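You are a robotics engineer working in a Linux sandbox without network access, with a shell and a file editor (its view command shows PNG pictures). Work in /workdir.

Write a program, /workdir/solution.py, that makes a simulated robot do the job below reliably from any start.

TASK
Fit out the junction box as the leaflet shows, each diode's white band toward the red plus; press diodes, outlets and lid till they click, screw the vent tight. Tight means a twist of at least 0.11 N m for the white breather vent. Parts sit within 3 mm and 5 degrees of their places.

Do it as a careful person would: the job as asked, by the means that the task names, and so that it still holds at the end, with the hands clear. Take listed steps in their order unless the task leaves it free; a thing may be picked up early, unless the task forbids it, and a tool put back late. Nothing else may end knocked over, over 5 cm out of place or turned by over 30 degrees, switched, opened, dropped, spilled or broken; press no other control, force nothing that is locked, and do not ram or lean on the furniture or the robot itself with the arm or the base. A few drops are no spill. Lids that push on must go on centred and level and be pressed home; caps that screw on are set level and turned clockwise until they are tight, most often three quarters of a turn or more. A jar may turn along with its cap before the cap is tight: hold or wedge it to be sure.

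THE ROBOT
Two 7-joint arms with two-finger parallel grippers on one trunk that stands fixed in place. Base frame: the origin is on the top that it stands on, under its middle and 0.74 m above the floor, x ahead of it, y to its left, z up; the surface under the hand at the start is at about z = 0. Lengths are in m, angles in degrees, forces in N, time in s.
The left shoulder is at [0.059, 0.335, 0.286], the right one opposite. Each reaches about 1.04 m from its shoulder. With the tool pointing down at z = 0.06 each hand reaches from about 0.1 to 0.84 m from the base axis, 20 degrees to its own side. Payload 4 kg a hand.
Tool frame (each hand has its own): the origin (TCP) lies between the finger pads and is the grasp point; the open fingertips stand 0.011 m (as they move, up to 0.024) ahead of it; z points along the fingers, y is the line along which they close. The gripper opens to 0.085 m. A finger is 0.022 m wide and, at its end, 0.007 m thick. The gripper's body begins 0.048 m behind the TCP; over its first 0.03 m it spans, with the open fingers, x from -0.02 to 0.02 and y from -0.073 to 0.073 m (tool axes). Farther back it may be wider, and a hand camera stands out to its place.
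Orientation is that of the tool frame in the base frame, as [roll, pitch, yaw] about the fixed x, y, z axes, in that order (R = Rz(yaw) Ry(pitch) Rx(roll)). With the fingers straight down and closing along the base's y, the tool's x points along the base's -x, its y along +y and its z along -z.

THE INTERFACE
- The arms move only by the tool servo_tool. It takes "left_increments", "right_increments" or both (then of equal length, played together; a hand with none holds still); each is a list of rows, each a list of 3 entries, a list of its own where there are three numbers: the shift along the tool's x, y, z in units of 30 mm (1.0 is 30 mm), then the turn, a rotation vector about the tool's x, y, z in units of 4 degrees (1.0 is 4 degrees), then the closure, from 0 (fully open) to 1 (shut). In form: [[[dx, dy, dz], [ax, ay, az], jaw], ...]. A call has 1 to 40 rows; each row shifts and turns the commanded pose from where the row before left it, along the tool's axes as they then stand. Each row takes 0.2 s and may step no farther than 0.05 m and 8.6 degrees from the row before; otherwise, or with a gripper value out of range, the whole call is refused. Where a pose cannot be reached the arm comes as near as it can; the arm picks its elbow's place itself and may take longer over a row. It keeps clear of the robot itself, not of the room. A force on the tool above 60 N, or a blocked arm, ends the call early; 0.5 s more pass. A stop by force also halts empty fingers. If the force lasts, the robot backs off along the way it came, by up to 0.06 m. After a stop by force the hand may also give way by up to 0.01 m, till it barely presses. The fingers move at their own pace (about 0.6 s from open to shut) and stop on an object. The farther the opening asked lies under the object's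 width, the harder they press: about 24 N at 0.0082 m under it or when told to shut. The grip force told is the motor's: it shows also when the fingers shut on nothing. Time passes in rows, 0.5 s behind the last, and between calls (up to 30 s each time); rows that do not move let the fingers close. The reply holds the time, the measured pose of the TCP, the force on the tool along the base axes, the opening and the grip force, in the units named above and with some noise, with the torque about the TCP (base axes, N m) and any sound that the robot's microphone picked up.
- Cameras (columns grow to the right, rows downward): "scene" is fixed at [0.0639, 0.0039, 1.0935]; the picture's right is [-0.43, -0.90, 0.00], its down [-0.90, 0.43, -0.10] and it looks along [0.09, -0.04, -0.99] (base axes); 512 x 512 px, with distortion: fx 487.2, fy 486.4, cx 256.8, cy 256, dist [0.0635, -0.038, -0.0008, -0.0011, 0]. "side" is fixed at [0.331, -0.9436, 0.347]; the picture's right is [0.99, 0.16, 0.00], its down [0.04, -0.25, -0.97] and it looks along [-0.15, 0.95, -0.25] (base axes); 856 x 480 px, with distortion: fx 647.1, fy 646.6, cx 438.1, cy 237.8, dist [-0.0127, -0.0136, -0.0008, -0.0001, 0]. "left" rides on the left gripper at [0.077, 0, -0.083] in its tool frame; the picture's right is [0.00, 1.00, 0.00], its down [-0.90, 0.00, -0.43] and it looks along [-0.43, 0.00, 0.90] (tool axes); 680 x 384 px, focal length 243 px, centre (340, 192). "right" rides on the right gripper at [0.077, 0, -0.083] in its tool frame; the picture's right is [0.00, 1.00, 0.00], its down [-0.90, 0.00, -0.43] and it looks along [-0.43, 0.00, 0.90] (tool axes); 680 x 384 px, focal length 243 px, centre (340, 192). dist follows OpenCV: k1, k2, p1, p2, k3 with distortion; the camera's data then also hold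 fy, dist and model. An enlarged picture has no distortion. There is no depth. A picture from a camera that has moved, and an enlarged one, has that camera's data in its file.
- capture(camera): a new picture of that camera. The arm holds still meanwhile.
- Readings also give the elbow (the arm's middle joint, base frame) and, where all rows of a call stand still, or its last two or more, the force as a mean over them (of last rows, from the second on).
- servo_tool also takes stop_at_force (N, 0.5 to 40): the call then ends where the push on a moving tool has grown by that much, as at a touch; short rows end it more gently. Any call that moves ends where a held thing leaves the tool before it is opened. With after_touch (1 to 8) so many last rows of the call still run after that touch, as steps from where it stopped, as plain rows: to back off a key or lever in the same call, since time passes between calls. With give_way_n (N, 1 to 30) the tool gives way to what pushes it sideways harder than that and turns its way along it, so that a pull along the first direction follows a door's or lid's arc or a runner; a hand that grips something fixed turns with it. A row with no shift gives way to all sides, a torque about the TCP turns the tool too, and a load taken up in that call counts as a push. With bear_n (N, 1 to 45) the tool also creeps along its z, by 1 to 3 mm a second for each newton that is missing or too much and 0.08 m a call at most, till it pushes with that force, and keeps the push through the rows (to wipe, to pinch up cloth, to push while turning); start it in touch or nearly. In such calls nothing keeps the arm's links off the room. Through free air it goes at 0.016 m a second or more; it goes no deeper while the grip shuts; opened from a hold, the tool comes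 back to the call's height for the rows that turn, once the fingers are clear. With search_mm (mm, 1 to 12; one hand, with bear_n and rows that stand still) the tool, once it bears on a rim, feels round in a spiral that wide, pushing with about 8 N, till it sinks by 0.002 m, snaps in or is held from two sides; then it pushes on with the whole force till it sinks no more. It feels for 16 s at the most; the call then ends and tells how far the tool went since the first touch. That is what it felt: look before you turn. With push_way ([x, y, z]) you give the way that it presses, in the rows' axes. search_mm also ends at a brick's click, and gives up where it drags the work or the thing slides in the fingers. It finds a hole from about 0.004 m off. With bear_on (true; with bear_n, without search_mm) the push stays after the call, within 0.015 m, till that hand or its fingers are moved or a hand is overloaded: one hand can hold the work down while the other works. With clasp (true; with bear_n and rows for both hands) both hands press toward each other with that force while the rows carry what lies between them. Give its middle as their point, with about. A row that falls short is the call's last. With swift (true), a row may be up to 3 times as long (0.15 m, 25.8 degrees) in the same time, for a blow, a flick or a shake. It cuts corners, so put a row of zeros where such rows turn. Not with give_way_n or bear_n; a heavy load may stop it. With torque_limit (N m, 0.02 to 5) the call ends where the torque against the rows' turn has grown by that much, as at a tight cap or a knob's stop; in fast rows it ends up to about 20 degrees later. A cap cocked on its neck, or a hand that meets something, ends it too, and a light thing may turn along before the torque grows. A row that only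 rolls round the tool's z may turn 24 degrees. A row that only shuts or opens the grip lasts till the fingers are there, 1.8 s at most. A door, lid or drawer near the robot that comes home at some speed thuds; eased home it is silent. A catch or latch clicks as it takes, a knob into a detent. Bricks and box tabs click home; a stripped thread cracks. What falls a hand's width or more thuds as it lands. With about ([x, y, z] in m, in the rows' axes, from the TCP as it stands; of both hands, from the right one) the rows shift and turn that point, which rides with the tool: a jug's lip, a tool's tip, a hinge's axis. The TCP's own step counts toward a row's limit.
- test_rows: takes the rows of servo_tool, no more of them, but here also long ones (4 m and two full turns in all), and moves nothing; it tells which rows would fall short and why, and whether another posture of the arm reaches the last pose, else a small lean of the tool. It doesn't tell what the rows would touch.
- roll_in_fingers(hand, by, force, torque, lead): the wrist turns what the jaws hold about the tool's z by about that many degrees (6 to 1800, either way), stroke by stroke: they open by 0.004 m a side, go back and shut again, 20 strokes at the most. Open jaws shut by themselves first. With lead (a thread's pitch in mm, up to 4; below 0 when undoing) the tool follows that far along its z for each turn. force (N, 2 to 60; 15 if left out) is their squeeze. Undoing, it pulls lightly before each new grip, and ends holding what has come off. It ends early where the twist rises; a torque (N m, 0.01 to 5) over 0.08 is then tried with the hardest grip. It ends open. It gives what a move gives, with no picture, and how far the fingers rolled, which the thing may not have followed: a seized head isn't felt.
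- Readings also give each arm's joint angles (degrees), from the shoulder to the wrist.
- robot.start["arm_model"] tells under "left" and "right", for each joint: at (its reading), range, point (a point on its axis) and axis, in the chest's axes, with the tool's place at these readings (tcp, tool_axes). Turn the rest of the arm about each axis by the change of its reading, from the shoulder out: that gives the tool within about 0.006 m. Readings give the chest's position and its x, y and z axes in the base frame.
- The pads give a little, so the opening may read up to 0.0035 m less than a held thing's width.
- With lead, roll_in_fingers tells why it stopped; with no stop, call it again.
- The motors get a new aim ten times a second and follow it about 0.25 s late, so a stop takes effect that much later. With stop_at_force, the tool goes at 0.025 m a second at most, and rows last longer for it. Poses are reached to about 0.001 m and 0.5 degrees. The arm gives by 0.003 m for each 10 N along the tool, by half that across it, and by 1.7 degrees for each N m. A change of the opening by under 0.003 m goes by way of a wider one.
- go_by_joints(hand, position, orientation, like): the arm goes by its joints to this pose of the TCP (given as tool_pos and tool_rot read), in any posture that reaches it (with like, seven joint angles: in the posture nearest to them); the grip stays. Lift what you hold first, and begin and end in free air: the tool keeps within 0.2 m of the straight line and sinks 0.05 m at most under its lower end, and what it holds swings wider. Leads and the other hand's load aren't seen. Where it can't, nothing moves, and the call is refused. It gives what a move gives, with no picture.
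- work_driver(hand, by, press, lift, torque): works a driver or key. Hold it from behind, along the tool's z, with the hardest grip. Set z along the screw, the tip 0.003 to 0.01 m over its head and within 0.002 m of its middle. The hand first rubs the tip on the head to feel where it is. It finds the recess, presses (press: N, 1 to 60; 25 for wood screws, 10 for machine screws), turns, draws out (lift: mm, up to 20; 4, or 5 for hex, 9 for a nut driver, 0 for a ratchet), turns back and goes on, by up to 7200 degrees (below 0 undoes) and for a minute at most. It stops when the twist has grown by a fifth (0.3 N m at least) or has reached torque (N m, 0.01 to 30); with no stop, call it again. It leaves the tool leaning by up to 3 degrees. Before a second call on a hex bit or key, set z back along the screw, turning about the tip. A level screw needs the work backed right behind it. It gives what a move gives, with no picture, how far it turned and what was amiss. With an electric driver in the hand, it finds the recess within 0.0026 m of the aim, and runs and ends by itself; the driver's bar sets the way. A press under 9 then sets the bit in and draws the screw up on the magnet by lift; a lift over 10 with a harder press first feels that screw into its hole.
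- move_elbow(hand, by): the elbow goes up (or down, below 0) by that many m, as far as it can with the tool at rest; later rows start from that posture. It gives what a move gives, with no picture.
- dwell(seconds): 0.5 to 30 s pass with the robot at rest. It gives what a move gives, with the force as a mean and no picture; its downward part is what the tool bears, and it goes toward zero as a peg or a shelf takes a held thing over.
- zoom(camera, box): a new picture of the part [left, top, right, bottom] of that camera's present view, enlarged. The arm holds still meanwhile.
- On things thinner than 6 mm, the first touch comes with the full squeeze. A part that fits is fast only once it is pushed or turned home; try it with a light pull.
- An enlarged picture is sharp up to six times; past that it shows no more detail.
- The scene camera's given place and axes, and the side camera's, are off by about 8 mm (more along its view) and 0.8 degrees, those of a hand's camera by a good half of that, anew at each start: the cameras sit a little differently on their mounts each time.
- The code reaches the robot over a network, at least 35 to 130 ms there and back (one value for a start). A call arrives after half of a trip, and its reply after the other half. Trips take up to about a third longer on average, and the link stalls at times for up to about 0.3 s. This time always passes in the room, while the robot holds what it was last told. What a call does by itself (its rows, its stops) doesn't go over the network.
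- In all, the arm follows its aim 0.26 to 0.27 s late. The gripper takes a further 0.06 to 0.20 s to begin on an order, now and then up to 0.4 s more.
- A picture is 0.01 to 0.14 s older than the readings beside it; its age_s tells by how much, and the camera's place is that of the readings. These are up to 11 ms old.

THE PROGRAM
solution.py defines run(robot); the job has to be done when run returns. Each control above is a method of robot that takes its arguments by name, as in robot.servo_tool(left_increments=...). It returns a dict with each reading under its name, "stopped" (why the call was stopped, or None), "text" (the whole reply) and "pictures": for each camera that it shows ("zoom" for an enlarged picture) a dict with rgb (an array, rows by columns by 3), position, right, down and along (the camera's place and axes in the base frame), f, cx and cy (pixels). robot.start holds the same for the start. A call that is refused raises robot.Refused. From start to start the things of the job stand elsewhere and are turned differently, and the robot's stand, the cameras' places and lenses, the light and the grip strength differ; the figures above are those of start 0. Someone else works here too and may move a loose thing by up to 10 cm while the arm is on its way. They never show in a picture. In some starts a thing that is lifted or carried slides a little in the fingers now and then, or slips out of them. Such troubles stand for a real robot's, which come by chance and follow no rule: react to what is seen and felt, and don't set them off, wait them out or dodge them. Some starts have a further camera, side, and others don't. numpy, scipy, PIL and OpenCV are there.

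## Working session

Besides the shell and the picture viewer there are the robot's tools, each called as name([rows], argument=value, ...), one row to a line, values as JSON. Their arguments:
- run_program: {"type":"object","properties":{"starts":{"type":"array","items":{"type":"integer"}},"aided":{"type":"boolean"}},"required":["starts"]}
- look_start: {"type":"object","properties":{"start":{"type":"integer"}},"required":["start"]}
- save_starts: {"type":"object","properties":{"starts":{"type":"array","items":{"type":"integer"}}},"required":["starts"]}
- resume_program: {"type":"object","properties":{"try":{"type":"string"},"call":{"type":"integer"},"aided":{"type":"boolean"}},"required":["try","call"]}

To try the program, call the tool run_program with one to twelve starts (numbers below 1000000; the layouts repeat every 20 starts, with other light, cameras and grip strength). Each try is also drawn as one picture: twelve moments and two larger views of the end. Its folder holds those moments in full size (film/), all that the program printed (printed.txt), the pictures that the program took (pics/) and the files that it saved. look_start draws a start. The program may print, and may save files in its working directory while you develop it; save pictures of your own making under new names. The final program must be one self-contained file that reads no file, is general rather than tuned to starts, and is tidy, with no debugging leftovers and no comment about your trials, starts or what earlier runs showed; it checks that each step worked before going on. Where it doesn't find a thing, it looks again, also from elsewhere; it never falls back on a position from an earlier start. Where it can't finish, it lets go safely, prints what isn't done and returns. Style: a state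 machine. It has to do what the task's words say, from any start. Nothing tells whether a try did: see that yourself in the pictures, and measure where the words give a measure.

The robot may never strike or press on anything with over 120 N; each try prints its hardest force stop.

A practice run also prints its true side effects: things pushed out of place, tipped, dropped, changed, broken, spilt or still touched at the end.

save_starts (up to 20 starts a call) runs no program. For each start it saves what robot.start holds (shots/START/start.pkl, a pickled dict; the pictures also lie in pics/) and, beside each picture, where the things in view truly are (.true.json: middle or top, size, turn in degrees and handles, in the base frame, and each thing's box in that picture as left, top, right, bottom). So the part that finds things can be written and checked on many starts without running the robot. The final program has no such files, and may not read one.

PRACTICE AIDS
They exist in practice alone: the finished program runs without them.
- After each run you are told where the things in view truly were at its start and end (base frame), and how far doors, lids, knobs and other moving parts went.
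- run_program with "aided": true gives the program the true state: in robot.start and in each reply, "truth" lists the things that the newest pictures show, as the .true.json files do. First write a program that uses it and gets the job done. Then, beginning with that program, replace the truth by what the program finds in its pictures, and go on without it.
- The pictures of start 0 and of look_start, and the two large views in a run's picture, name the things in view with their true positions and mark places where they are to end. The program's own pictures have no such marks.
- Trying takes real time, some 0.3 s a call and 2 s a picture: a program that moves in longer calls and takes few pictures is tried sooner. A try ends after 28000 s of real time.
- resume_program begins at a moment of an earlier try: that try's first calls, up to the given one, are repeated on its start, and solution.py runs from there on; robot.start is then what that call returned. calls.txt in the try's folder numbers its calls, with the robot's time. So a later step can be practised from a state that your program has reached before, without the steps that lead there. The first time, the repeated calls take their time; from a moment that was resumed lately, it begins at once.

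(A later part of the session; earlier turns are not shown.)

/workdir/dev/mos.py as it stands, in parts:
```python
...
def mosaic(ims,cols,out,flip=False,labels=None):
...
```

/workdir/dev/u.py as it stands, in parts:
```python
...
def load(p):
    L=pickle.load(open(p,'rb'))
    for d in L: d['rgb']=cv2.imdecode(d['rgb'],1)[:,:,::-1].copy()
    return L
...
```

```bash
cd /workdir && ls -la . src dev runs | head -120 && cat dev/build.sh && cat src/00_head.py src/10_geom.py
```

```text
.:
total 64
drwxr-xr-x  9 agent agent  4096 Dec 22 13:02 .
drwxr-xr-x 22 root  root   4096 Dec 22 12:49 ..
drwxr-xr-x  2 agent agent  4096 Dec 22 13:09 dev
drwxr-xr-x  2 agent agent  4096 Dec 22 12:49 pics
drwxr-xr-x 12 agent agent  4096 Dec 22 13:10 runs
drwxr-xr-x 22 agent agent  4096 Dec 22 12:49 shots
-rw-r--r--  1 agent agent 27308 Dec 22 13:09 solution.py
drwxr-xr-x  2 agent agent  4096 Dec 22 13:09 src
drwxr-xr-x  3 agent agent  4096 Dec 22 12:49 start0
drwxr-xr-x  2 agent agent  4096 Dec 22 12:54 view

dev:
total 84
drwxr-xr-x 2 agent agent  4096 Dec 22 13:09 .
drwxr-xr-x 9 agent agent  4096 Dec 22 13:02 ..
-rw-r--r-- 1 agent agent  1971 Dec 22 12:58 ba0.py
-rw-r--r-- 1 agent agent  3467 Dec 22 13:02 ba1.py
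-rw-r--r-- 1 agent agent  2854 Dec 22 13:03 ba2.py
-rwxr-xr-x 1 agent agent   332 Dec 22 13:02 build.sh
-rw-r--r-- 1 agent agent 22525 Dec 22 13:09 core.py
-rw-r--r-- 1 agent agent   858 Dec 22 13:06 e1.py
-rw-r--r-- 1 agent agent  2520 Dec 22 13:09 e2.py
-rw-r--r-- 1 agent agent  5248 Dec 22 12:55 lib0.py
-rw-r--r-- 1 agent agent   750 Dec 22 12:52 mos.py
-rw-r--r-- 1 agent agent   256 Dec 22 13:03 mount0.npy
-rw-r--r-- 1 agent agent  2259 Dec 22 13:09 trace.py
-rw-r--r-- 1 agent agent  1019 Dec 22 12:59 truth.py
-rw-r--r-- 1 agent agent  1712 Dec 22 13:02 u.py

runs:
total 48
drwxr-xr-x 12 agent agent 4096 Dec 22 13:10 .
drwxr-xr-x  9 agent agent 4096 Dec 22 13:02 ..
drwxr-xr-x  4 agent agent 4096 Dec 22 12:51 003_start0
drwxr-xr-x  4 agent agent 4096 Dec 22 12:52 004_start0
drwxr-xr-x  4 agent agent 4096 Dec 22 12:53 005_start0
drwxr-xr-x  4 agent agent 4096 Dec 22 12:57 006_start0
drwxr-xr-x  4 agent agent 4096 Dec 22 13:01 007_start0
drwxr-xr-x  4 agent agent 4096 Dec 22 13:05 008_start0
drwxr-xr-x  4 agent agent 4096 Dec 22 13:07 009_start0
drwxr-xr-x  4 agent agent 4096 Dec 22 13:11 010_start21
drwxr-xr-x  4 agent agent 4096 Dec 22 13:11 010_start26
drwxr-xr-x  4 agent agent 4096 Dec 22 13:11 010_start29

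src:
total 40
drwxr-xr-x 2 agent agent 4096 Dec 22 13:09 .
drwxr-xr-x 9 agent agent 4096 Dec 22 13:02 ..
-rw-r--r-- 1 agent agent  201 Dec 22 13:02 00_head.py
-rw-r--r-- 1 agent agent 5340 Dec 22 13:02 10_geom.py
-rw-r--r-- 1 agent agent 3426 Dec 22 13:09 20_parts.py
-rw-r--r-- 1 agent agent 3913 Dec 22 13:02 30_vision.py
-rw-r--r-- 1 agent agent 9637 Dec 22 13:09 40_arm.py
#!/bin/bash
# usage: build.sh [extra dev files...]
cd /workdir
python3 - "$@" <<'P'
import sys,glob
parts=[open(f).read().strip('\n') for f in sorted(glob.glob('src/*.py'))]
core='\n\n\n'.join(parts)+'\n'
open('dev/core.py','w').write(core)
open('solution.py','w').write(core+''.join('\n\n'+open(f).read() for f in sys.argv[1:]))
P
import itertools
from dataclasses import dataclass, field

import cv2
import numpy as np
from scipy import ndimage
from scipy.optimize import least_squares
from scipy.spatial.transform import Rotation
# ---------------------------------------------------------------- frames and solids

def frame(at=(0, 0, 0), turn=(0, 0, 0)):
    """A rigid pose from a place and a rotation vector."""
    pose = np.eye(4)
    pose[:3, :3] = cv2.Rodrigues(np.radians(np.asarray(turn, float)))[0]
    pose[:3, 3] = at
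    return pose


def inverse(pose):
    return np.linalg.inv(pose)


def apply(pose, points):
    return np.asarray(points, float) @ pose[:3, :3].T + pose[:3, 3]


def turn_of(pose):
    return Rotation.from_matrix(pose[:3, :3]).as_rotvec(degrees=True)


def unit(vectors):
    return vectors / np.maximum(np.linalg.norm(vectors, axis=-1, keepdims=True), 1e-9)


def dot(a, b):
    return np.sum(a * b, axis=-1)


class Prism:
    """A convex anticlockwise outline, drawn out along one axis."""

    def __init__(self, colour, outline, span, axis=2, fillet=0.0):
        self.colour, self.fillet = colour, fillet
        self.flat = span[1] - span[0] < 0.1
        self.round = len(outline) > 8
        axes = np.roll(np.eye(3), axis + 1, axis=1)
        ring = np.asarray(outline, float) @ axes[:2]
        self.axis = axes[2]
        self.rings = [ring + end * self.axis for end in span]
        self.corners = np.vstack(self.rings)
        self.sides = unit(np.cross(np.roll(ring, -1, axis=0) - ring, self.axis))
        self.normals = np.vstack([self.sides, -self.axis, self.axis])
        self.offsets = np.r_[dot(self.sides, ring), -span[0], span[1]]

    def distance(self, points):
        """How far points are outside at least; below zero inside."""
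        return (points @ self.normals.T - self.offsets).max(axis=-1)

    def entry(self, origin, rays):
        """At what multiple of each ray it enters the prism; infinite where it misses."""
        slope = rays @ self.normals.T + 1e-12
        crossing = (self.offsets - self.normals @ origin) / slope
        near = np.where(slope < 0, crossing, 0).max(axis=-1)
        far = np.where(slope > 0, crossing, np.inf).min(axis=-1)
        return np.where(near < far, near, np.inf)

    def edges(self):
        """Yields each edge's ends, its two faces' normals and whether it is a true corner."""
        low, high = self.rings
        for i, side in enumerate(self.sides):
            j = (i + 1) % len(low)
            yield high[i], high[j], self.axis, side, True
            if not self.flat:
                yield low[i], low[j], -self.axis, side, True
                yield low[i], high[i], self.sides[i - 1], side, not self.round


def box(colour, x, y, z, fillet=0.0):
    """Each extent is a pair of ends, or a length about zero."""
    x, y, z = (sorted(e) if np.ndim(e) else (-e / 2, e / 2) for e in (x, y, z))
    return Prism(colour, [(x[0], y[0]), (x[1], y[0]), (x[1], y[1]), (x[0], y[1])], z, 2, fillet)


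def rod(colour, centre, diameter, span, axis=2, fillet=0.0):
    angles = np.linspace(0, 2 * np.pi, 24, endpoint=False)
    outline = centre + 0.503 * diameter * np.c_[np.cos(angles), np.sin(angles)]
    return Prism(colour, outline, span, axis, fillet)


class Shape:
    """A union of prisms, with sample points along the edges that a picture can show."""

    def __init__(self, prisms, spacing=1.0):
        self.prisms = prisms
        self.corners = np.vstack([prism.corners for prism in prisms])
        table = np.vstack([self._samples(prism, spacing) for prism in prisms])
        self.points, self.tangents, self.first, self.second = np.hsplit(table[:, :12], 4)
        self.sharp, self.flat, self.fillets = table[:, 12] > 0, table[:, 13] > 0, table[:, 14:]

    def _samples(self, prism, spacing):
        rows = []
        for a, b, first, second, sharp in prism.edges():
            count = max(1, round(np.linalg.norm(b - a) / spacing))
            rest = np.r_[unit(b - a), first, second, sharp, prism.flat, prism.fillet * sharp]
            rows += [np.r_[a + (b - a) * (i + 0.5) / count, rest] for i in range(count)]
        rows = np.array(rows)
        for other in self.prisms:
            if other is not prism and other.colour == prism.colour:
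                for a, b in ((0.1, -0.005), (-0.005, 0.1)):
                    beside = rows[:, :3] + a * rows[:, 6:9] + b * rows[:, 9:12]
                    rows = rows[other.distance(beside) > 0]
        return rows

    def distance(self, points):
        return np.min([prism.distance(points) for prism in self.prisms], axis=0)

    def hides(self, eye, points):
        solid = [prism for prism in self.prisms if not prism.flat]
        return np.any([prism.entry(eye, points - eye) < 1 for prism in solid], axis=0)

    def outline(self, eye):
        """Points, tangents and weights of the edges that can be seen from the eye."""
        sight = unit(eye - self.points)
        first, second = dot(self.first, sight) > 0, dot(self.second, sight) > 0
        rim = first != second
        outward = self.first + self.second
        across = unit(np.cross(self.tangents, sight))
        bulge = np.where(rim[:, None], across * np.sign(dot(across, outward))[:, None], unit(outward))
        points = self.points + self.fillets * (bulge - outward)
        seen = rim | (first & self.sharp)
        seen[seen] = ~self.hides(eye, (self.points + 0.1 * outward)[seen])
        weights = np.where(rim | self.flat, 1.0, 0.4)
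        return points[seen], self.tangents[seen], weights[seen]
```

```bash
cd /workdir && cat src/20_parts.py src/30_vision.py
```

```text
# ---------------------------------------------------------------- the parts

BOTH = (1, -1)
FLOOR, RIM = 10.0, 36.0      # the housing's floor and rim over the bench
ROW, PITCH = 6.0, 26.0       # the row of terminals in the housing


def about(middle, length):
    return middle - length / 2, middle + length / 2


def print_on(height):
    return height, height + 0.02


def housing_shape():
    """The housing in its nest: x points away from the notches, y toward the red plus."""
    ink, wall, front = print_on(FLOOR + 0.3), (6, RIM), (-50, -47)
    prisms = [box("red", about(37, 14.4), about(52, 4.4), ink),
              box("red", about(37, 4.4), about(52, 14.4), ink),
              box("blue", about(37, 4.4), about(-52, 14.4), ink),
              box("nest", 132, 168, (0, 5.6), 0.5),
              box("black", 100, 132, (6, FLOOR), 0.5),
              box("black", (47, 50), 132, wall, 0.5),
              box("black", front, 132, (6, 16), 0.5)]
    prisms += [box("black", front, y, wall, 0.5) for y in ((-66, -45.4), (-32.6, 30.6), (47.4, 66))]
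    for y in (PITCH, 0, -PITCH):
        prisms += [box("white", about(37, 1.15), about(y, 20.4), ink),
                   box("white", about(37, 10.4), (y + 3.8, y + 6.15), ink),
                   Prism("white", [(31.65, y - 5.25), (42.35, y - 5.25), (37, y + 4.2)], ink)]
    for side in BOTH:
        prisms += [box("black", 100, (side * 63, side * 66), wall, 0.5),
                   box("nest", (side * 50.6, side * 58.6), 106, (5, 16), 0.5),
                   box("nest", 80, (side * 66.6, side * 74.6), (5, 16), 0.5)]
        prisms += [rod("black", (ROW + side * 13, k * PITCH), 5, (9, 16.5), fillet=1)
                   for k in (-1.5, -0.5, 0.5, 1.5)]
    return Shape(prisms, 1.5)


def block_shape():
    prisms = [box("white", 40, 18, (0, 6)), box("brass", 40, 18, (6, 10))]
    for side in BOTH:
        prisms += [rod("hole", (side * 13, 0), 5.5, print_on(10)),
                   rod("hole", (0, side * 5), 3.4, print_on(10))]
    return Shape(prisms)


def diode_shape():
    """The white band is at +y."""
    return Shape([box("black", 14, (-11.5, 6.3), (7, 19), 0.8), box("white", 14, (6.3, 11.5), (7, 19), 0.8)]
                 + [rod("steel", (0, side * 8), 3, (0, 7), fillet=0.6) for side in BOTH], 0.7)


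def outlet_shape(colour, web, tip):
    """The origin is under the groove that takes the wall; the copper strip points along x."""
    axis = (0, 10)
    return Shape([box(colour, (1.8, 4.9), 22, (0, 20), 0.2), box(colour, (-4.9, -1.8), 22, (0, 20), 0.2),
                  box(colour, 9, web, (0, 20)), box("copper", (4.9, 38), 7.8, (4.2, 5.4)),
                  rod("black", axis, 15.3, (-13.4, -4.9), 0, 1), rod(colour, axis, 17.8, (-27.2, -13.4), 0, 1.5),
                  rod("black", axis, tip, (-40, -27.2), 0, 1.5)])


def lid_shape():
    prisms = [box("black", 100, 132, (6, 9.5), 0.8), box("black", 93, 125, (0, 6)),
              rod("black", (0, 0), 23.4, (9, 21.5), fillet=0.3), rod("hole", (0, 0), 11, print_on(21.5))]
    prisms += [box("black", about(8 * k, 3.4), (side * 13.4, side * 50), (9, 22), 0.6)
               for k in range(-2, 3) for side in BOTH]
    return Shape(prisms, 2.0)


def vent_shape():
    return Shape([rod("white", (0, 0), 21.7, (7, 18.8), fillet=0.8), rod("steel", (0, 0), 10, (0, 7), fillet=0.8),
                  rod("grey", (0, 0), 12, print_on(18.8))])


HOUSING = housing_shape()
# ---------------------------------------------------------------- pictures

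class Picture:
    """An undistorted picture and its camera; mount corrects the camera's given pose."""

    def __init__(self, data, mount):
        self.rgb = np.asarray(data["rgb"], np.float32)
        self.given = frame(1000 * np.asarray(data["position"]))
        self.given[:3, :3] = Rotation.from_matrix(
            np.column_stack([data["right"], data["down"], data["along"]])).as_matrix()
        self.focal = data["f"]
        self.centre = np.array([data["cx"], data["cy"]]) - 0.5
        self.tones = cv2.GaussianBlur(np.sqrt(self.rgb + 10), (0, 0), 0.8)
        self.mount = mount

    @property
    def camera(self):
        return self.given @ self.mount

    @property
    def eye(self):
        return self.camera[:3, 3]

    def project(self, points):
        local = apply(inverse(self.camera), points)
        return local[..., :2] / np.maximum(local[..., 2:], 1) * self.focal + self.centre

    def ray(self, pixels):
        """Directions in the camera's own axes."""
        flat = (np.asarray(pixels) - self.centre) / self.focal
        return np.concatenate([flat, np.ones_like(flat[..., :1])], axis=-1)

    def contains(self, pixels, border=0):
        size = np.array(self.rgb.shape[1::-1]) - 1
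        return np.all((pixels >= border) & (pixels <= size - border), axis=-1)


def sample(image, pixels):
    return cv2.remap(image, pixels.astype(np.float32), None, cv2.INTER_LINEAR,
                     borderMode=cv2.BORDER_REPLICATE)


def hidden(picture, points, screens):
    """Which points lie behind any of the screens, each a shape with its pose."""
    covered = np.zeros(points.shape[:-1], bool)
    for shape, pose in screens:
        back = inverse(pose)
        covered |= shape.hides(apply(back, picture.eye), apply(back, points))
    return covered


def match_edges(picture, shape, pose, screens, reach):
    """Pairs the shape's visible edge points with picture edges up to reach away.

    Gives the points, for each the normal of the plane through the eye and the edge that
    was found (camera axes), and a weight that is zero where there is no edge."""
    points, tangents, weights = shape.outline(apply(inverse(pose), picture.eye))
    world = apply(pose, points)
    keep = picture.contains(picture.project(world), 4) & ~hidden(picture, world, screens)
    points, tangents, weights, world = points[keep], tangents[keep], weights[keep], world[keep]
    if not len(points):
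        return points, points, weights
    pixels = picture.project(world)
    along = unit(picture.project(apply(pose, points + 0.1 * tangents)) - pixels)
    across = along[:, ::-1] * (1, -1)
    span = max(2.0, reach * picture.focal / np.linalg.norm(world - picture.eye, axis=1).mean())
    steps = np.arange(-round(2 * span) - 3, round(2 * span) + 4) / 2
    line = pixels[:, None] + steps[:, None] * across[:, None]
    profile = sum(sample(picture.tones, line + k * along[:, None]) for k in (-1.5, 0, 1.5)) / 3
    slope = np.linalg.norm(profile[:, 4:] - profile[:, :-4], axis=-1)
    before, middle, after, steps = slope[:, :-2], slope[:, 1:-1], slope[:, 2:], steps[3:-3]
    merit = np.sqrt(middle) * (middle >= before) * (middle > after) * np.exp(-(steps / span) ** 2)
    best = np.arange(len(points)), merit.argmax(axis=1)
    before, middle, after = before[best], middle[best], after[best]
    fine = np.clip((after - before) / np.maximum(2 * middle - before - after, 1e-6) / 4, -0.5, 0.5)
    found = pixels + (steps[best[1]] + fine)[:, None] * across
    planes = unit(np.cross(picture.ray(found), picture.ray(found + along)))
    return points, planes, weights * np.clip((middle - 0.25) / 0.8, 0, 1) * (merit[best] > 0)


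def misfit(camera, pose, match):
    """How far each matched edge point lies beside its line of sight."""
    return dot(apply(inverse(camera) @ pose, match[0]), match[1])
```

```bash
cd /workdir && cat src/40_arm.py dev/trace.py dev/e2.py dev/u.py dev/mos.py dev/truth.py
```

```text
# ---------------------------------------------------------------- the arms

UPPER_ARM, FOREARM, WRIST_TO_TCP = 421.0, 314.0, 310.0
WIDEST = 85.0
CRUISE = 100.0               # TCP height at which an empty hand clears everything on the bench
DOWN = frame(turn=(0, 180, 0))


class Setback(Exception):
    """A step did not work out."""


def fingertip(opening):
    """How far the fingertips stand ahead of the TCP."""
    return float(np.interp(opening, (0, 14, 22, 42, 64, 75, 85), (23.9, 24.2, 24.0, 22.1, 18.0, 14.8, 10.8)))


def hand_shape(opening):
    tip, half = fingertip(opening), opening / 2
    prisms = [box("black", 40, 130, (-100, -55)), box("black", (-55, 40), 80, (-300, -82)),
              box("black", (40, 100), 34, (-170, -84))]
    for side in BOTH:
        prisms += [box("black", 22, (side * half, side * (half + 7)), (tip - 38, tip)),
                   box("black", 16, (side * half, side * (half + 13)), (tip - 38, tip - 6.5)),
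                   box("black", 30, (side * half, side * (half + 16)), (-60, tip - 37)),
                   box("black", 30, (side * half, side * (half + 34)), (-60, tip - 43))]
    return Shape(prisms, 4.0)


def hand_pose(at, heading, lean=0.0):
    """Fingers down; at heading zero they close along y and the camera is on the robot's side."""
    return frame(at, (0, 0, heading)) @ DOWN @ frame(turn=(0, lean, 0))


def raised(pose, by):
    return frame((0, 0, by)) @ pose


def between(start, end, stride, swing):
    """Evenly spaced poses after start up to end."""
    shift, turn = end[:3, 3] - start[:3, 3], turn_of(inverse(start) @ end)
    count = int(max(np.linalg.norm(shift) / stride, np.linalg.norm(turn) / swing)) + 1
    return [frame(shift * k / count) @ start @ frame(turn=turn * k / count) for k in range(1, count + 1)]


def pushed_out(pose, point, centre, radius):
    """The pose shifted level so that the point is at least radius from the centre."""
    away = point[:2] - centre[:2]
    return frame((*(unit(away) * max(0.0, radius - np.linalg.norm(away))), 0)) @ pose


class Arm:
    """One arm with its gripper and its camera."""

    def __init__(self, robot, name):
        self.robot, self.name, self.reading = robot, name, robot.start
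        self.sign = 1 if name == "right" else -1
        joints = 1000 * (np.array(robot.start["arm_model"][name]["point"]) + robot.start["chest position"])
        self.shoulder = np.r_[joints[0, :2], joints[1, 2]]
        self.closure = 0.0
        self.mount = np.eye(4)
        self.lens = Picture(robot.start["pictures"][name], self.mount)
        self.lens.given = inverse(self.pose) @ self.lens.given

    def read(self, what):
        return np.array(self.reading[f"{self.name}_{what}"], float)

    @property
    def pose(self):
        turn = Rotation.from_euler("xyz", self.read("tool_rot"), degrees=True)
        return frame(1000 * self.read("tool_pos"), turn.as_rotvec(degrees=True))

    @property
    def opening(self):
        return 1000 * float(self.read("gripper_width"))

    def bearing(self, point):
        return np.degrees(np.arctan2(point[1] - self.shoulder[1], point[0] - self.shoulder[0]))

    def posture(self, pose):
        """Joint angles with the elbow up, or None where the pose is out of easy reach."""
        wrist = apply(pose, (0, 0, -WRIST_TO_TCP))
        line = wrist - self.shoulder
        span = np.linalg.norm(line)
        if not 262 < span < 705:
            return None
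        at_wrist = np.degrees(np.arccos((FOREARM ** 2 + span ** 2 - UPPER_ARM ** 2) / (2 * FOREARM * span)))
        at_shoulder = np.degrees(np.arccos((UPPER_ARM ** 2 + span ** 2 - FOREARM ** 2) / (2 * UPPER_ARM * span)))
        slope, bearing = np.degrees(np.arccos(line[2] / span)), self.bearing(wrist)
        forearm = frame(turn=(0, 0, bearing)) @ frame(turn=(0, slope + at_wrist, 0))
        hand = forearm[:3, :3].T @ pose[:3, :3]
        twist, bend, spin = np.degrees([np.arctan2(hand[1, 2], hand[0, 2]), np.arccos(np.clip(hand[2, 2], -1, 1)),
                                        np.arctan2(hand[2, 1], hand[2, 0])])
        if abs(bearing) > 125 or abs(twist) > 85 or not 8 < bend < 108 or abs(spin) > 168:
            return None
        return np.array([self.sign * bearing, slope - at_shoulder, 0, at_wrist + at_shoulder,
                         -self.sign * twist, bend, self.sign * spin])

    def rows(self, poses):
        steps = [inverse(a) @ b for a, b in zip([self.pose] + poses, poses)]
        return [[(step[:3, 3] / 30).tolist(), (turn_of(step) / 4).tolist(), self.closure] for step in steps]

    def rest(self, count):
        return [[[0, 0, 0], [0, 0, 0], self.closure]] * count

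    def play(self, rows, **options):
        """Runs rows; tells whether they all ran."""
        for first in range(0, len(rows), 40):
            self.reading = self.robot.servo_tool(**{f"{self.name}_increments": rows[first:first + 40]}, **options)
            if self.reading["stopped"]:
                return False
        return True

    def can_follow(self, poses):
        sparse = poses[::-(len(poses) // 40 + 1)][::-1]
        return "fall short" not in self.robot.test_rows(**{f"{self.name}_increments": self.rows(sparse)})["text"]

    def glide(self, goal, stride=20.0, **options):
        """A straight move, stride a row."""
        return self.play(self.rows(between(self.pose, goal, stride, 6)) + self.rest(1), **options)

    def _heading(self, pose, spin):
        """The pose as a heading, counted on from the last joint's angle, and a tilt."""
        tilt = Rotation.align_vectors([pose[:3, 2]], [(0, 0, -1)])[0].as_rotvec(degrees=True)
        level = frame(turn=-tilt) @ pose
        heading = np.degrees(np.arctan2(-level[0, 1], level[1, 1]))
        near = self.bearing(apply(pose, (0, 0, -WRIST_TO_TCP))) + 180 + self.sign * spin
        return np.r_[heading + 360 * round((near - heading) / 360), turn_of(inverse(level) @ pose)]

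    def _clear_of_trunk(self, pose):
        pose = pushed_out(pose, apply(pose, (0, 0, -WRIST_TO_TCP)), self.shoulder, 262)
        for post in (np.zeros(3), self.shoulder * (1, -1, 1)):
            pose = pushed_out(pose, pose[:3, 3], post, 175)
        return pose

    def route(self, goal, joints, height):
        """Up, over and down, turning the way that the last joint has room for."""
        ends = [raised(pose, max(0.0, height - pose[2, 3])) for pose in (self.pose, goal)]
        first, last = (np.r_[self._clear_of_trunk(pose)[:3, 3], self._heading(pose, spin)]
                       for pose, spin in zip(ends, (self.read("joint angles")[6], joints[6])))
        change = last - first
        count = int(max(np.linalg.norm(change[:3]) / 36, np.linalg.norm(change[3:]) / 8)) + 2
        sweep = [self._clear_of_trunk(hand_pose(state[:3], state[3]) @ frame(turn=state[4:]))
                 for state in np.linspace(first, last, count)]
        poses = [self.pose]
        for corner in [ends[0], *sweep, ends[1], goal]:
            if not np.allclose(corner, poses[-1], atol=1e-4):
                poses += between(poses[-1], corner, 45, 8.4)
        return poses[1:] or poses

    def travel(self, goal, height=CRUISE):
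        joints = self.posture(goal)
        if joints is None:
            raise Setback("a pose is out of reach")
        poses = self.route(goal, joints, height)
        if not self.can_follow(poses):
            self._change_posture(goal)
            poses = self.route(goal, joints, height)
            if not self.can_follow(poses):
                raise Setback("the arm finds no way to a pose")
        if not self.play(self.rows(poses) + self.rest(2)):
            raise Setback(self.reading["stopped"])

    def _change_posture(self, goal):
        """Goes by the joints, high over the bench, to an elbow-up posture near the goal."""
        self.glide(raised(self.pose, max(0.0, 200 - self.pose[2, 3])), 40)
        above = self._clear_of_trunk(raised(goal, max(0.0, 200 - goal[2, 3])))
        joints = self.posture(above)
        self.reading = self.robot.go_by_joints(
            hand=self.name, position=(above[:3, 3] / 1000).tolist(),
            orientation=Rotation.from_matrix(above[:3, :3]).as_euler("xyz", degrees=True).tolist(),
            like=(self.posture(goal) if joints is None else joints).tolist())

    def park(self):
        """Out to the arm's own side, clear of the other arm and of the scene camera's view."""
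        place = np.r_[self.shoulder[:2] + (130, -self.sign * 320), 230]
        if np.linalg.norm(self.pose[:3, 3] - place) > 20:
            spin = np.clip(self.sign * self.read("joint angles")[6], -110, 110)
            self.travel(hand_pose(place, self.bearing(place) + 180 + spin), 180)

    def open_to(self, opening):
        self.closure = float(np.clip(1 - opening / WIDEST, 0, 1))
        self.play(self.rest(2))

    def look(self, point=None, radius=None):
        """A picture, enlarged so as to show just what lies within radius of the point."""
        if point is None:
            return Picture(self.robot.capture(camera=self.name)["pictures"][self.name], self.mount)
        self.lens.mount = self.mount
        local = apply(inverse(self.pose), point)
        size = np.array(self.lens.rgb.shape[1::-1])
        depth = max(apply(inverse(self.lens.camera), local)[2], 1)
        half = size * np.clip(self.lens.focal * radius / depth / size[1], 1 / 12, 0.45)
        middle = np.clip(self.lens.project(local), half, size - half)
        window = np.r_[middle - half, middle + half].round().astype(int).tolist()
        return Picture(self.robot.zoom(camera=self.name, box=window)["pictures"]["zoom"], self.mount)
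import pickle as _pk, time as _tm
class Tap:
    """dev only: logs calls and keeps pictures"""
    def __init__(s, robot, verbose=True):
        s._r = robot; s.start = robot.start; s.Refused = robot.Refused; s.log = []; s.tag = ''; s.n = 0; s.t0 = _tm.time(); s.v = verbose; s.truth = robot.start.get('truth'); s.last = robot.start; s.lines = []
    def say(s, *a):
        s.lines.append(' '.join(str(np.round(x, 2).tolist()) if isinstance(x, (np.ndarray, np.floating, float)) else str(x) for x in a))
    def __getattr__(s, name):
        f = getattr(s._r, name)
        def g(**kw):
            r = f(**kw); s.n += 1
            s.truth = r.get('truth', s.truth)
            for k, v in r['pictures'].items():
                d = dict(v); d['rgb'] = cv2.imencode('.jpg', np.asarray(v['rgb'])[:, :, ::-1], [cv2.IMWRITE_JPEG_QUALITY, 97, cv2.IMWRITE_JPEG_SAMPLING_FACTOR, 0x111111])[1]
                d.update(tag=s.tag, cam=kw.get('camera'), n=s.n, truth=r.get('truth'), read={a: b for a, b in s.last.items() if a.startswith(('left_', 'right_'))}); s.log.append(d)
            if 'time' in r:
                s.last = r
                h = kw.get('hand') or ('left' if 'left_increments' in kw else 'right')
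                txt = ' | '.join(l for l in r['text'].split('\n') if not l.startswith(('left_', 'right_', 'chest', 'time', 'right joints', 'left joints')))
                opt = {k: v for k, v in kw.items() if 'incr' not in k and k not in ('hand', 'position', 'orientation', 'like')}
                s.say(' #%d' % s.n, r['time'], '' if name == 'servo_tool' else name, h[0], opt or '', (np.array(r[h+'_tool_pos'])*1000).round(1), 'F', r[h+'_ft_force'], 'M', r[h+'_moment'], 'w', round(r[h+'_gripper_width']*1000, 1), r[h+'_gripper_force'], txt.replace("the force on the tool changed by as much as was asked; the commanded pose now lies on the row's line, as far along as the tool got", 'TOUCH'))
            elif name == 'test_rows' and 'short' in r['text']: s.say(' #%d' % s.n, r['text'], s.last['left_joint angles'], s.last['right_joint angles'])
            return r
        return g
    def save(s):
        _pk.dump(s.log, open('log.pkl', 'wb')); open('trace.txt', 'w').write('\n'.join(s.lines)+'\n'); print('real %.0f s' % (_tm.time()-s.t0))
def run(robot):
    robot = Tap(robot)
    try:
        T = {(t['name'], tuple(t['centre'])): t for t in robot.start['truth'] if 'centre' in t}
        arms = [Arm(robot, n) for n in ('right', 'left')]
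        for a in arms: a.park()
        robot.tag = 'scene'
        sc = Picture(robot.capture(camera='scene')['pictures']['scene'], np.eye(4))
        for x in (150, 450):
            for y in (-350, 0, 350):
                px = sc.project(np.array([[x+i*165, y+j*190, 0] for i in BOTH for j in BOTH]))
                m = px.mean(0); hw = np.abs(px-m).max(); m = np.clip(m, hw, 512-hw)
                robot.zoom(camera='scene', box=np.r_[m-hw, m+hw].round().astype(int).tolist())
                T.update({(t['name'], tuple(t['centre'])): t for t in robot.truth if 'centre' in t})
        H = [np.array(t['centre'])*1000 for t in T.values() if 'housing' in t['name']]
        H = H[0] if H else np.array([328., -30, 21])
        for a in arms:
            robot.tag = 'cal'
            b = a.bearing(H)+180
            for spin, off, z in ((-80, (-50, 0), 110), (-80, (-20, 90), 210), (80, (-20, -90), 210), (80, (-50, 0), 110))[::-1 if a.sign*a.read('joint angles')[6] > 0 else 1]:
                g = hand_pose((H[0], H[1], z), b+spin) @ frame((*off, 0))
                try: a.travel(g); a.look(H, 90)
                except Setback as e: robot.say('SETBACK', e, g[:3, 3])
            for t in T.values():
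                if not any(k in t['name'] for k in ('block', 'bypass', 'outlet', 'lid', 'vent')): continue
                X = np.array(t['centre'])*1000
                cost = [abs(np.linalg.norm(X[:2]-k.shoulder[:2])-430) for k in arms]
                if arms[int(np.argmin(cost))] is not a: continue
                robot.tag = t['name']; cur = a.sign*a.read('joint angles')[6]
                c = [hand_pose((X[0], X[1], 100), t['yaw']+90*k, l) for l in (0, -15, 15, -25, 25) for k in range(4)]
                c = [(i//4*1000+abs(a.sign*a.posture(g)[6]-cur), i, g) for i, g in enumerate(c) if a.posture(g) is not None]
                if not c: robot.say('none', X); continue
                try:
                    a.travel(min(c)[2]); robot.say(a.posture(a.pose), a.read('joint angles'))
                    a.look(X, 90 if 'lid' in t['name'] else 55 if 'outlet' in t['name'] else 40); robot.log[-1]['thing'] = t
                except (Setback, robot.Refused) as e: robot.say('SETBACK', e, X)
            a.park()
        robot.log[0]['all'] = list(T.values())
    finally:
        robot.save()
import pickle,cv2,sys,numpy as np
from mos import mosaic
np.set_printoptions(precision=3,suppress=True,linewidth=160)
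def load(p):
    L=pickle.load(open(p,'rb'))
    for d in L: d['rgb']=cv2.imdecode(d['rgb'],1)[:,:,::-1].copy()
    return L
def proj(d,X):
    v=(X-d['position'])@np.array([d['right'],d['down'],d['along']]).T
    return v[...,:2]/v[...,2:]*d['f']+[d['cx'],d['cy']]
def rect(img,pr,O,U,V,ur,vr,s,grid=5):
    u=np.arange(ur[0],ur[1],1/s); v=np.arange(vr[0],vr[1],1/s)
    X=np.array(O)+(u[None,:,None]*np.array(U)+v[:,None,None]*np.array(V))/1000
    m=pr(X).astype(np.float32)
    o=cv2.remap(img[:,:,::-1],m[...,0],m[...,1],cv2.INTER_CUBIC).copy()
    o=(255*(o/255.)**0.7).astype(np.uint8)
    g=o.copy()
    for a in range(-200,200,grid):
        x=int(round((a-ur[0])*s)); y=int(round((a-vr[0])*s))
        cv2.line(g,(x,0),(x,9999),(0,255,0)); cv2.line(g,(0,y),(9999,y),(0,255,0))
    o=cv2.addWeighted(o,.8,g,.2,0)
    for a in range(-200,200,grid):
        x=int(round((a-ur[0])*s)); y=int(round((a-vr[0])*s))
        cv2.putText(o,str(a),(x+1,10),0,.35,(0,255,255)); cv2.putText(o,str(a),(0,y-1),0,.35,(0,255,255))
    return o
def draw(pic,items,screens=(),scale=1,gamma=.75):
    import core as C
    im=(255*(pic.rgb[:,:,::-1]/255)**gamma).astype(np.uint8)
    im=cv2.resize(im,None,fx=scale,fy=scale,interpolation=cv2.INTER_CUBIC)
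    for shape,pose in items:
        P,T,W=shape.outline(C.apply(C.inverse(pose),pic.eye)); X=C.apply(pose,P)
        k=~C.hidden(pic,X,screens)
        for (u,v),w in zip((pic.project(X[k])+.5)*scale-.5,W[k]):
            if 0<=u<im.shape[1]-1 and 0<=v<im.shape[0]-1: im[int(round(v)),int(round(u))]=(0,255,0) if w==1 else (255,0,255)
    return im
import sys,cv2,numpy as np,glob
def mosaic(ims,cols,out,flip=False,labels=None):
    h=max(i.shape[0] for i in ims); w=max(i.shape[1] for i in ims)
    rows=-(-len(ims)//cols); M=np.zeros((rows*h,cols*w,3),np.uint8)
    for k,i in enumerate(ims):
        if i.ndim==2: i=cv2.cvtColor(i,cv2.COLOR_GRAY2BGR)
        if flip: i=i[::-1,::-1]
        i=np.ascontiguousarray(i).copy()
        if labels: cv2.putText(i,str(labels[k]),(3,14),0,0.5,(0,255,255),1)
        M[k//cols*h:k//cols*h+i.shape[0],k%cols*w:k%cols*w+i.shape[1]]=i
    cv2.imwrite(out,M)
if __name__=='__main__':
    out,cols,flip=sys.argv[1],int(sys.argv[2]),int(sys.argv[3])
    mosaic([cv2.imread(f) for f in sys.argv[4:]],cols,out,flip,[f.split('/')[-1][:-4] for f in sys.argv[4:]])
import json,numpy as np
def things(s):
    T={}
    for c in ['scene','right','left','side']:
        try: d=json.load(open(f'/workdir/shots/{s}/pics/000_{c}.true.json'))
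        except Exception: continue
        for t in d['things']: T[(t['name'],tuple(t.get('centre',t.get('top'))))]=t
    return list(T.values())
if __name__=='__main__':
    import cv2
    def outline(t):
        a,b=t['size'][0]/2,t['size'][1]/2
        if 'housing' in t['name']: a+=.018;b+=.018
        u=np.linspace(-1,1,60); P=np.concatenate([np.c_[u*a,u*0+k*b] for k in(1,-1)]+[np.c_[u*0+k*a,u*b] for k in (1,-1)])
        y=np.radians(t['yaw']); return P@np.array([[np.cos(y),np.sin(y)],[-np.sin(y),np.cos(y)]])+t['centre'][:2]
    for s in range(20):
        T=things(s); o=[]
        for i,a in enumerate(T):
            for b in T[:i]:
                d=np.linalg.norm(outline(a)[:,None]-outline(b),axis=2).min()
                if d<.024: o.append((round(d*1000),a['name'].split()[-1],b['name'].split()[-1]))
        print(s,sorted(o))
```

View /workdir/start0/pics/000_scene.png

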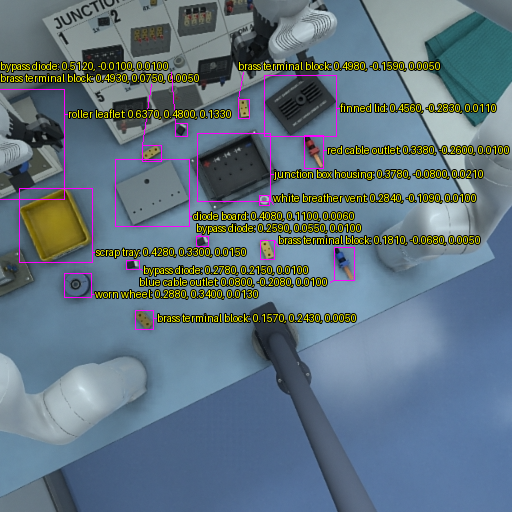

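```bash
cd /workdir && cat shots/0/pics/000_scene.true.json | head -c 5000; ls runs/010_start21 runs/010_start21/pics | head -60; cat runs/010_start21/printed.txt | head
```

```text
{"time_s": 0.0, "things": [{"name": "brass terminal block", "centre": [0.181, -0.068, 0.005], "size": [0.018, 0.04, 0.01], "yaw": 87.0, "tilt": 0, "foot_top_z": [0.0, 0.01], "box": [260, 240, 274, 259]}, {"name": "brass terminal block", "centre": [0.493, 0.075, 0.005], "size": [0.018, 0.04, 0.01], "yaw": 7.0, "tilt": 0, "foot_top_z": [0.0, 0.01], "box": [142, 145, 161, 161]}, {"name": "brass terminal block", "centre": [0.157, 0.243, 0.005], "size": [0.018, 0.04, 0.01], "yaw": 107.0, "tilt": 0, "foot_top_z": [0.0, 0.01], "box": [135, 310, 153, 329]}, {"name": "brass terminal block", "centre": [0.498, -0.159, 0.005], "size": [0.018, 0.04, 0.01], "yaw": -107.0, "tilt": 0, "foot_top_z": [0.0, 0.01], "box": [238, 99, 249, 118]}, {"name": "bypass diode", "centre": [0.259, 0.055, 0.01], "size": [0.023, 0.014, 0.019], "yaw": 89.0, "tilt": 0, "foot_top_z": [0.0, 0.019], "box": [196, 236, 208, 246]}, {"name": "bypass diode", "centre": [0.512, -0.01, 0.01], "size": [0.023, 0.014, 0.019], "yaw": 124.0, "tilt": 0, "foot_top_z": [0.0, 0.019], "box": [175, 123, 187, 136]}, {"name": "bypass diode", "centre": [0.278, 0.215, 0.01], "size": [0.023, 0.014, 0.019], "yaw": 79.0, "tilt": 0, "foot_top_z": [0.0, 0.019], "box": [126, 260, 139, 269]}, {"name": "red cable outlet", "centre": [0.338, -0.26, 0.01], "size": [0.022, 0.078, 0.02], "yaw": 92.0, "tilt": 0, "foot_top_z": [0.0, 0.02], "box": [304, 135, 323, 168]}, {"name": "blue cable outlet", "centre": [0.08, -0.208, 0.01], "size": [0.022, 0.078, 0.02], "yaw": 92.0, "tilt": 0, "foot_top_z": [0.0, 0.02], "box": [334, 247, 354, 280]}, {"name": "finned lid", "centre":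 [0.456, -0.283, 0.011], "size": [0.132, 0.1, 0.022], "yaw": 102.0, "tilt": 0, "foot_top_z": [0.0, 0.022], "box": [264, 75, 336, 136]}, {"name": "white breather vent", "centre": [0.284, -0.109, 0.01], "size": [0.022, 0.022, 0.019], "yaw": -91.0, "tilt": 0, "foot_top_z": [0.0, 0.019], "box": [259, 195, 269, 205]}, {"name": "scrap tray", "centre": [0.428, 0.33, 0.015], "size": [0.11, 0.13, 0.03], "yaw": -90.0, "tilt": 0, "foot_top_z": [0.0, 0.03], "box": [19, 188, 92, 262]}, {"name": "diode board", "centre": [0.408, 0.11, 0.006], "size": [0.136, 0.1, 0.012], "yaw": -90.0, "tilt": 0, "foot_top_z": [0.0, 0.012], "box": [115, 159, 189, 226]}, {"name": "worn wheel", "centre": [0.288, 0.34, 0.013], "size": [0.052, 0.049, 0.026], "yaw": -90.0, "tilt": 0, "foot_top_z": [0.0, 0.026], "box": [64, 273, 91, 297]}, {"name": "roller leaflet", "centre": [0.637, 0.48, 0.133], "size": [0.42, 0.193, 0.265], "yaw": -90.0, "tilt": 0, "foot_top_z": [0.0, 0.265], "box": [-2, 89, 64, 199]}, {"name": "junction box housing", "centre": [0.378, -0.08, 0.021], "size": [0.132, 0.1, 0.03], "yaw": -90.0, "tilt": 0, "foot_top_z": [0.006, 0.036], "box": [197, 133, 270, 201]}]}runs/010_start21:
calls.txt
film
film.png
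log.pkl
pics
printed.txt
solution.py
trace.txt

runs/010_start21/pics:
000_left.json
000_left.png
000_right.json
000_right.png
000_scene.json
000_scene.png
000_side.json
000_side.png
006_scene.json
006_scene.png
007_zoom.json
007_zoom.png
008_zoom.json
008_zoom.png
009_zoom.json
009_zoom.png
010_zoom.json
010_zoom.png
011_zoom.json
011_zoom.png
012_zoom.json
012_zoom.png
016_zoom.json
016_zoom.png
019_zoom.json
019_zoom.png
023_zoom.json
023_zoom.png
026_zoom.json
026_zoom.png
029_zoom.json
029_zoom.png
033_zoom.json
033_zoom.png
036_zoom.json
036_zoom.png
039_zoom.json
039_zoom.png
043_zoom.json
043_zoom.png
046_zoom.json
046_zoom.png
053_zoom.json
053_zoom.png
056_zoom.json
056_zoom.png
060_zoom.json
060_zoom.png
063_zoom.json
real 68 s
```

```bash
cd /workdir/dev && export OMP_NUM_THREADS=1 && python3 -c "
from u import *
for s in (21,26,29):
    L=load(f'../runs/010_start{s}/log.pkl')
    print(s,[(d['tag'][:6],d['cam'][0],d['rgb'].shape[:2],round(d['f'])) for d in L][:9], len(L))
    mosaic([d['rgb'][:,:,::-1] for d in L if d['tag']=='scene'][1:],3,f'../view/sc{s}.png')
    mosaic([cv2.resize(d['rgb'][:,:,::-1],None,fx=.55,fy=.55,interpolation=cv2.INTER_AREA) for d in L if d['tag']!='scene'],4,f'../view/hand{s}.png')
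print({k:v for k,v in L[0].items() if k not in('rgb','truth','read','all')})
print({k:v for k,v in L[1].items() if k not in('rgb','truth','read','all')})
"
```

```text
21 [('scene', 's', (512, 512), 512), ('scene', 's', (512, 512), 1250), ('scene', 's', (512, 512), 1268), ('scene', 's', (512, 512), 1282), ('scene', 's', (512, 512), 1338), ('scene', 's', (512, 512), 1348), ('scene', 's', (512, 512), 1365), ('cal', 'r', (384, 680), 354), ('cal', 'r', (384, 680), 571)] 26
26 [('scene', 's', (512, 512), 462), ('scene', 's', (512, 512), 1318), ('scene', 's', (512, 512), 1362), ('scene', 's', (512, 512), 1340), ('scene', 's', (512, 512), 1388), ('scene', 's', (512, 512), 1421), ('scene', 's', (512, 512), 1395), ('cal', 'r', (384, 680), 348), ('cal', 'r', (384, 680), 572)] 26
29 [('scene', 's', (512, 512), 677), ('scene', 's', (512, 512), 1482), ('scene', 's', (512, 512), 1503), ('scene', 's', (512, 512), 1534), ('scene', 's', (512, 512), 1605), ('scene', 's', (512, 512), 1624), ('scene', 's', (512, 512), 1645), ('cal', 'r', (384, 680), 358), ('cal', 'r', (384, 680), 568)] 25
{'position': array([-0.15 ,  0.076,  1.335]), 'right': array([-0.258, -0.966,  0.   ]), 'down': array([-0.917,  0.245, -0.315]), 'along': array([ 0.304, -0.081, -0.949]), 'f': 677.4, 'cx': 256.8, 'cy': 256.0, 'fy': 676.2, 'dist': array([ 0.064, -0.038, -0.001, -0.001,  0.   ]), 'model': 'radial', 'age_s': 0.056, 'tag': 'scene', 'cam': 'scene', 'n': 5}
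{'position': array([-0.15 ,  0.076,  1.335]), 'right': array([-0.258, -0.966,  0.   ]), 'down': array([-0.917,  0.245, -0.315]), 'along': array([ 0.304, -0.081, -0.949]), 'f': 1482.3, 'cx': -44.6, 'cy': 207.8, 'age_s': 0.056, 'tag': 'scene', 'cam': 'scene', 'n': 6}
```

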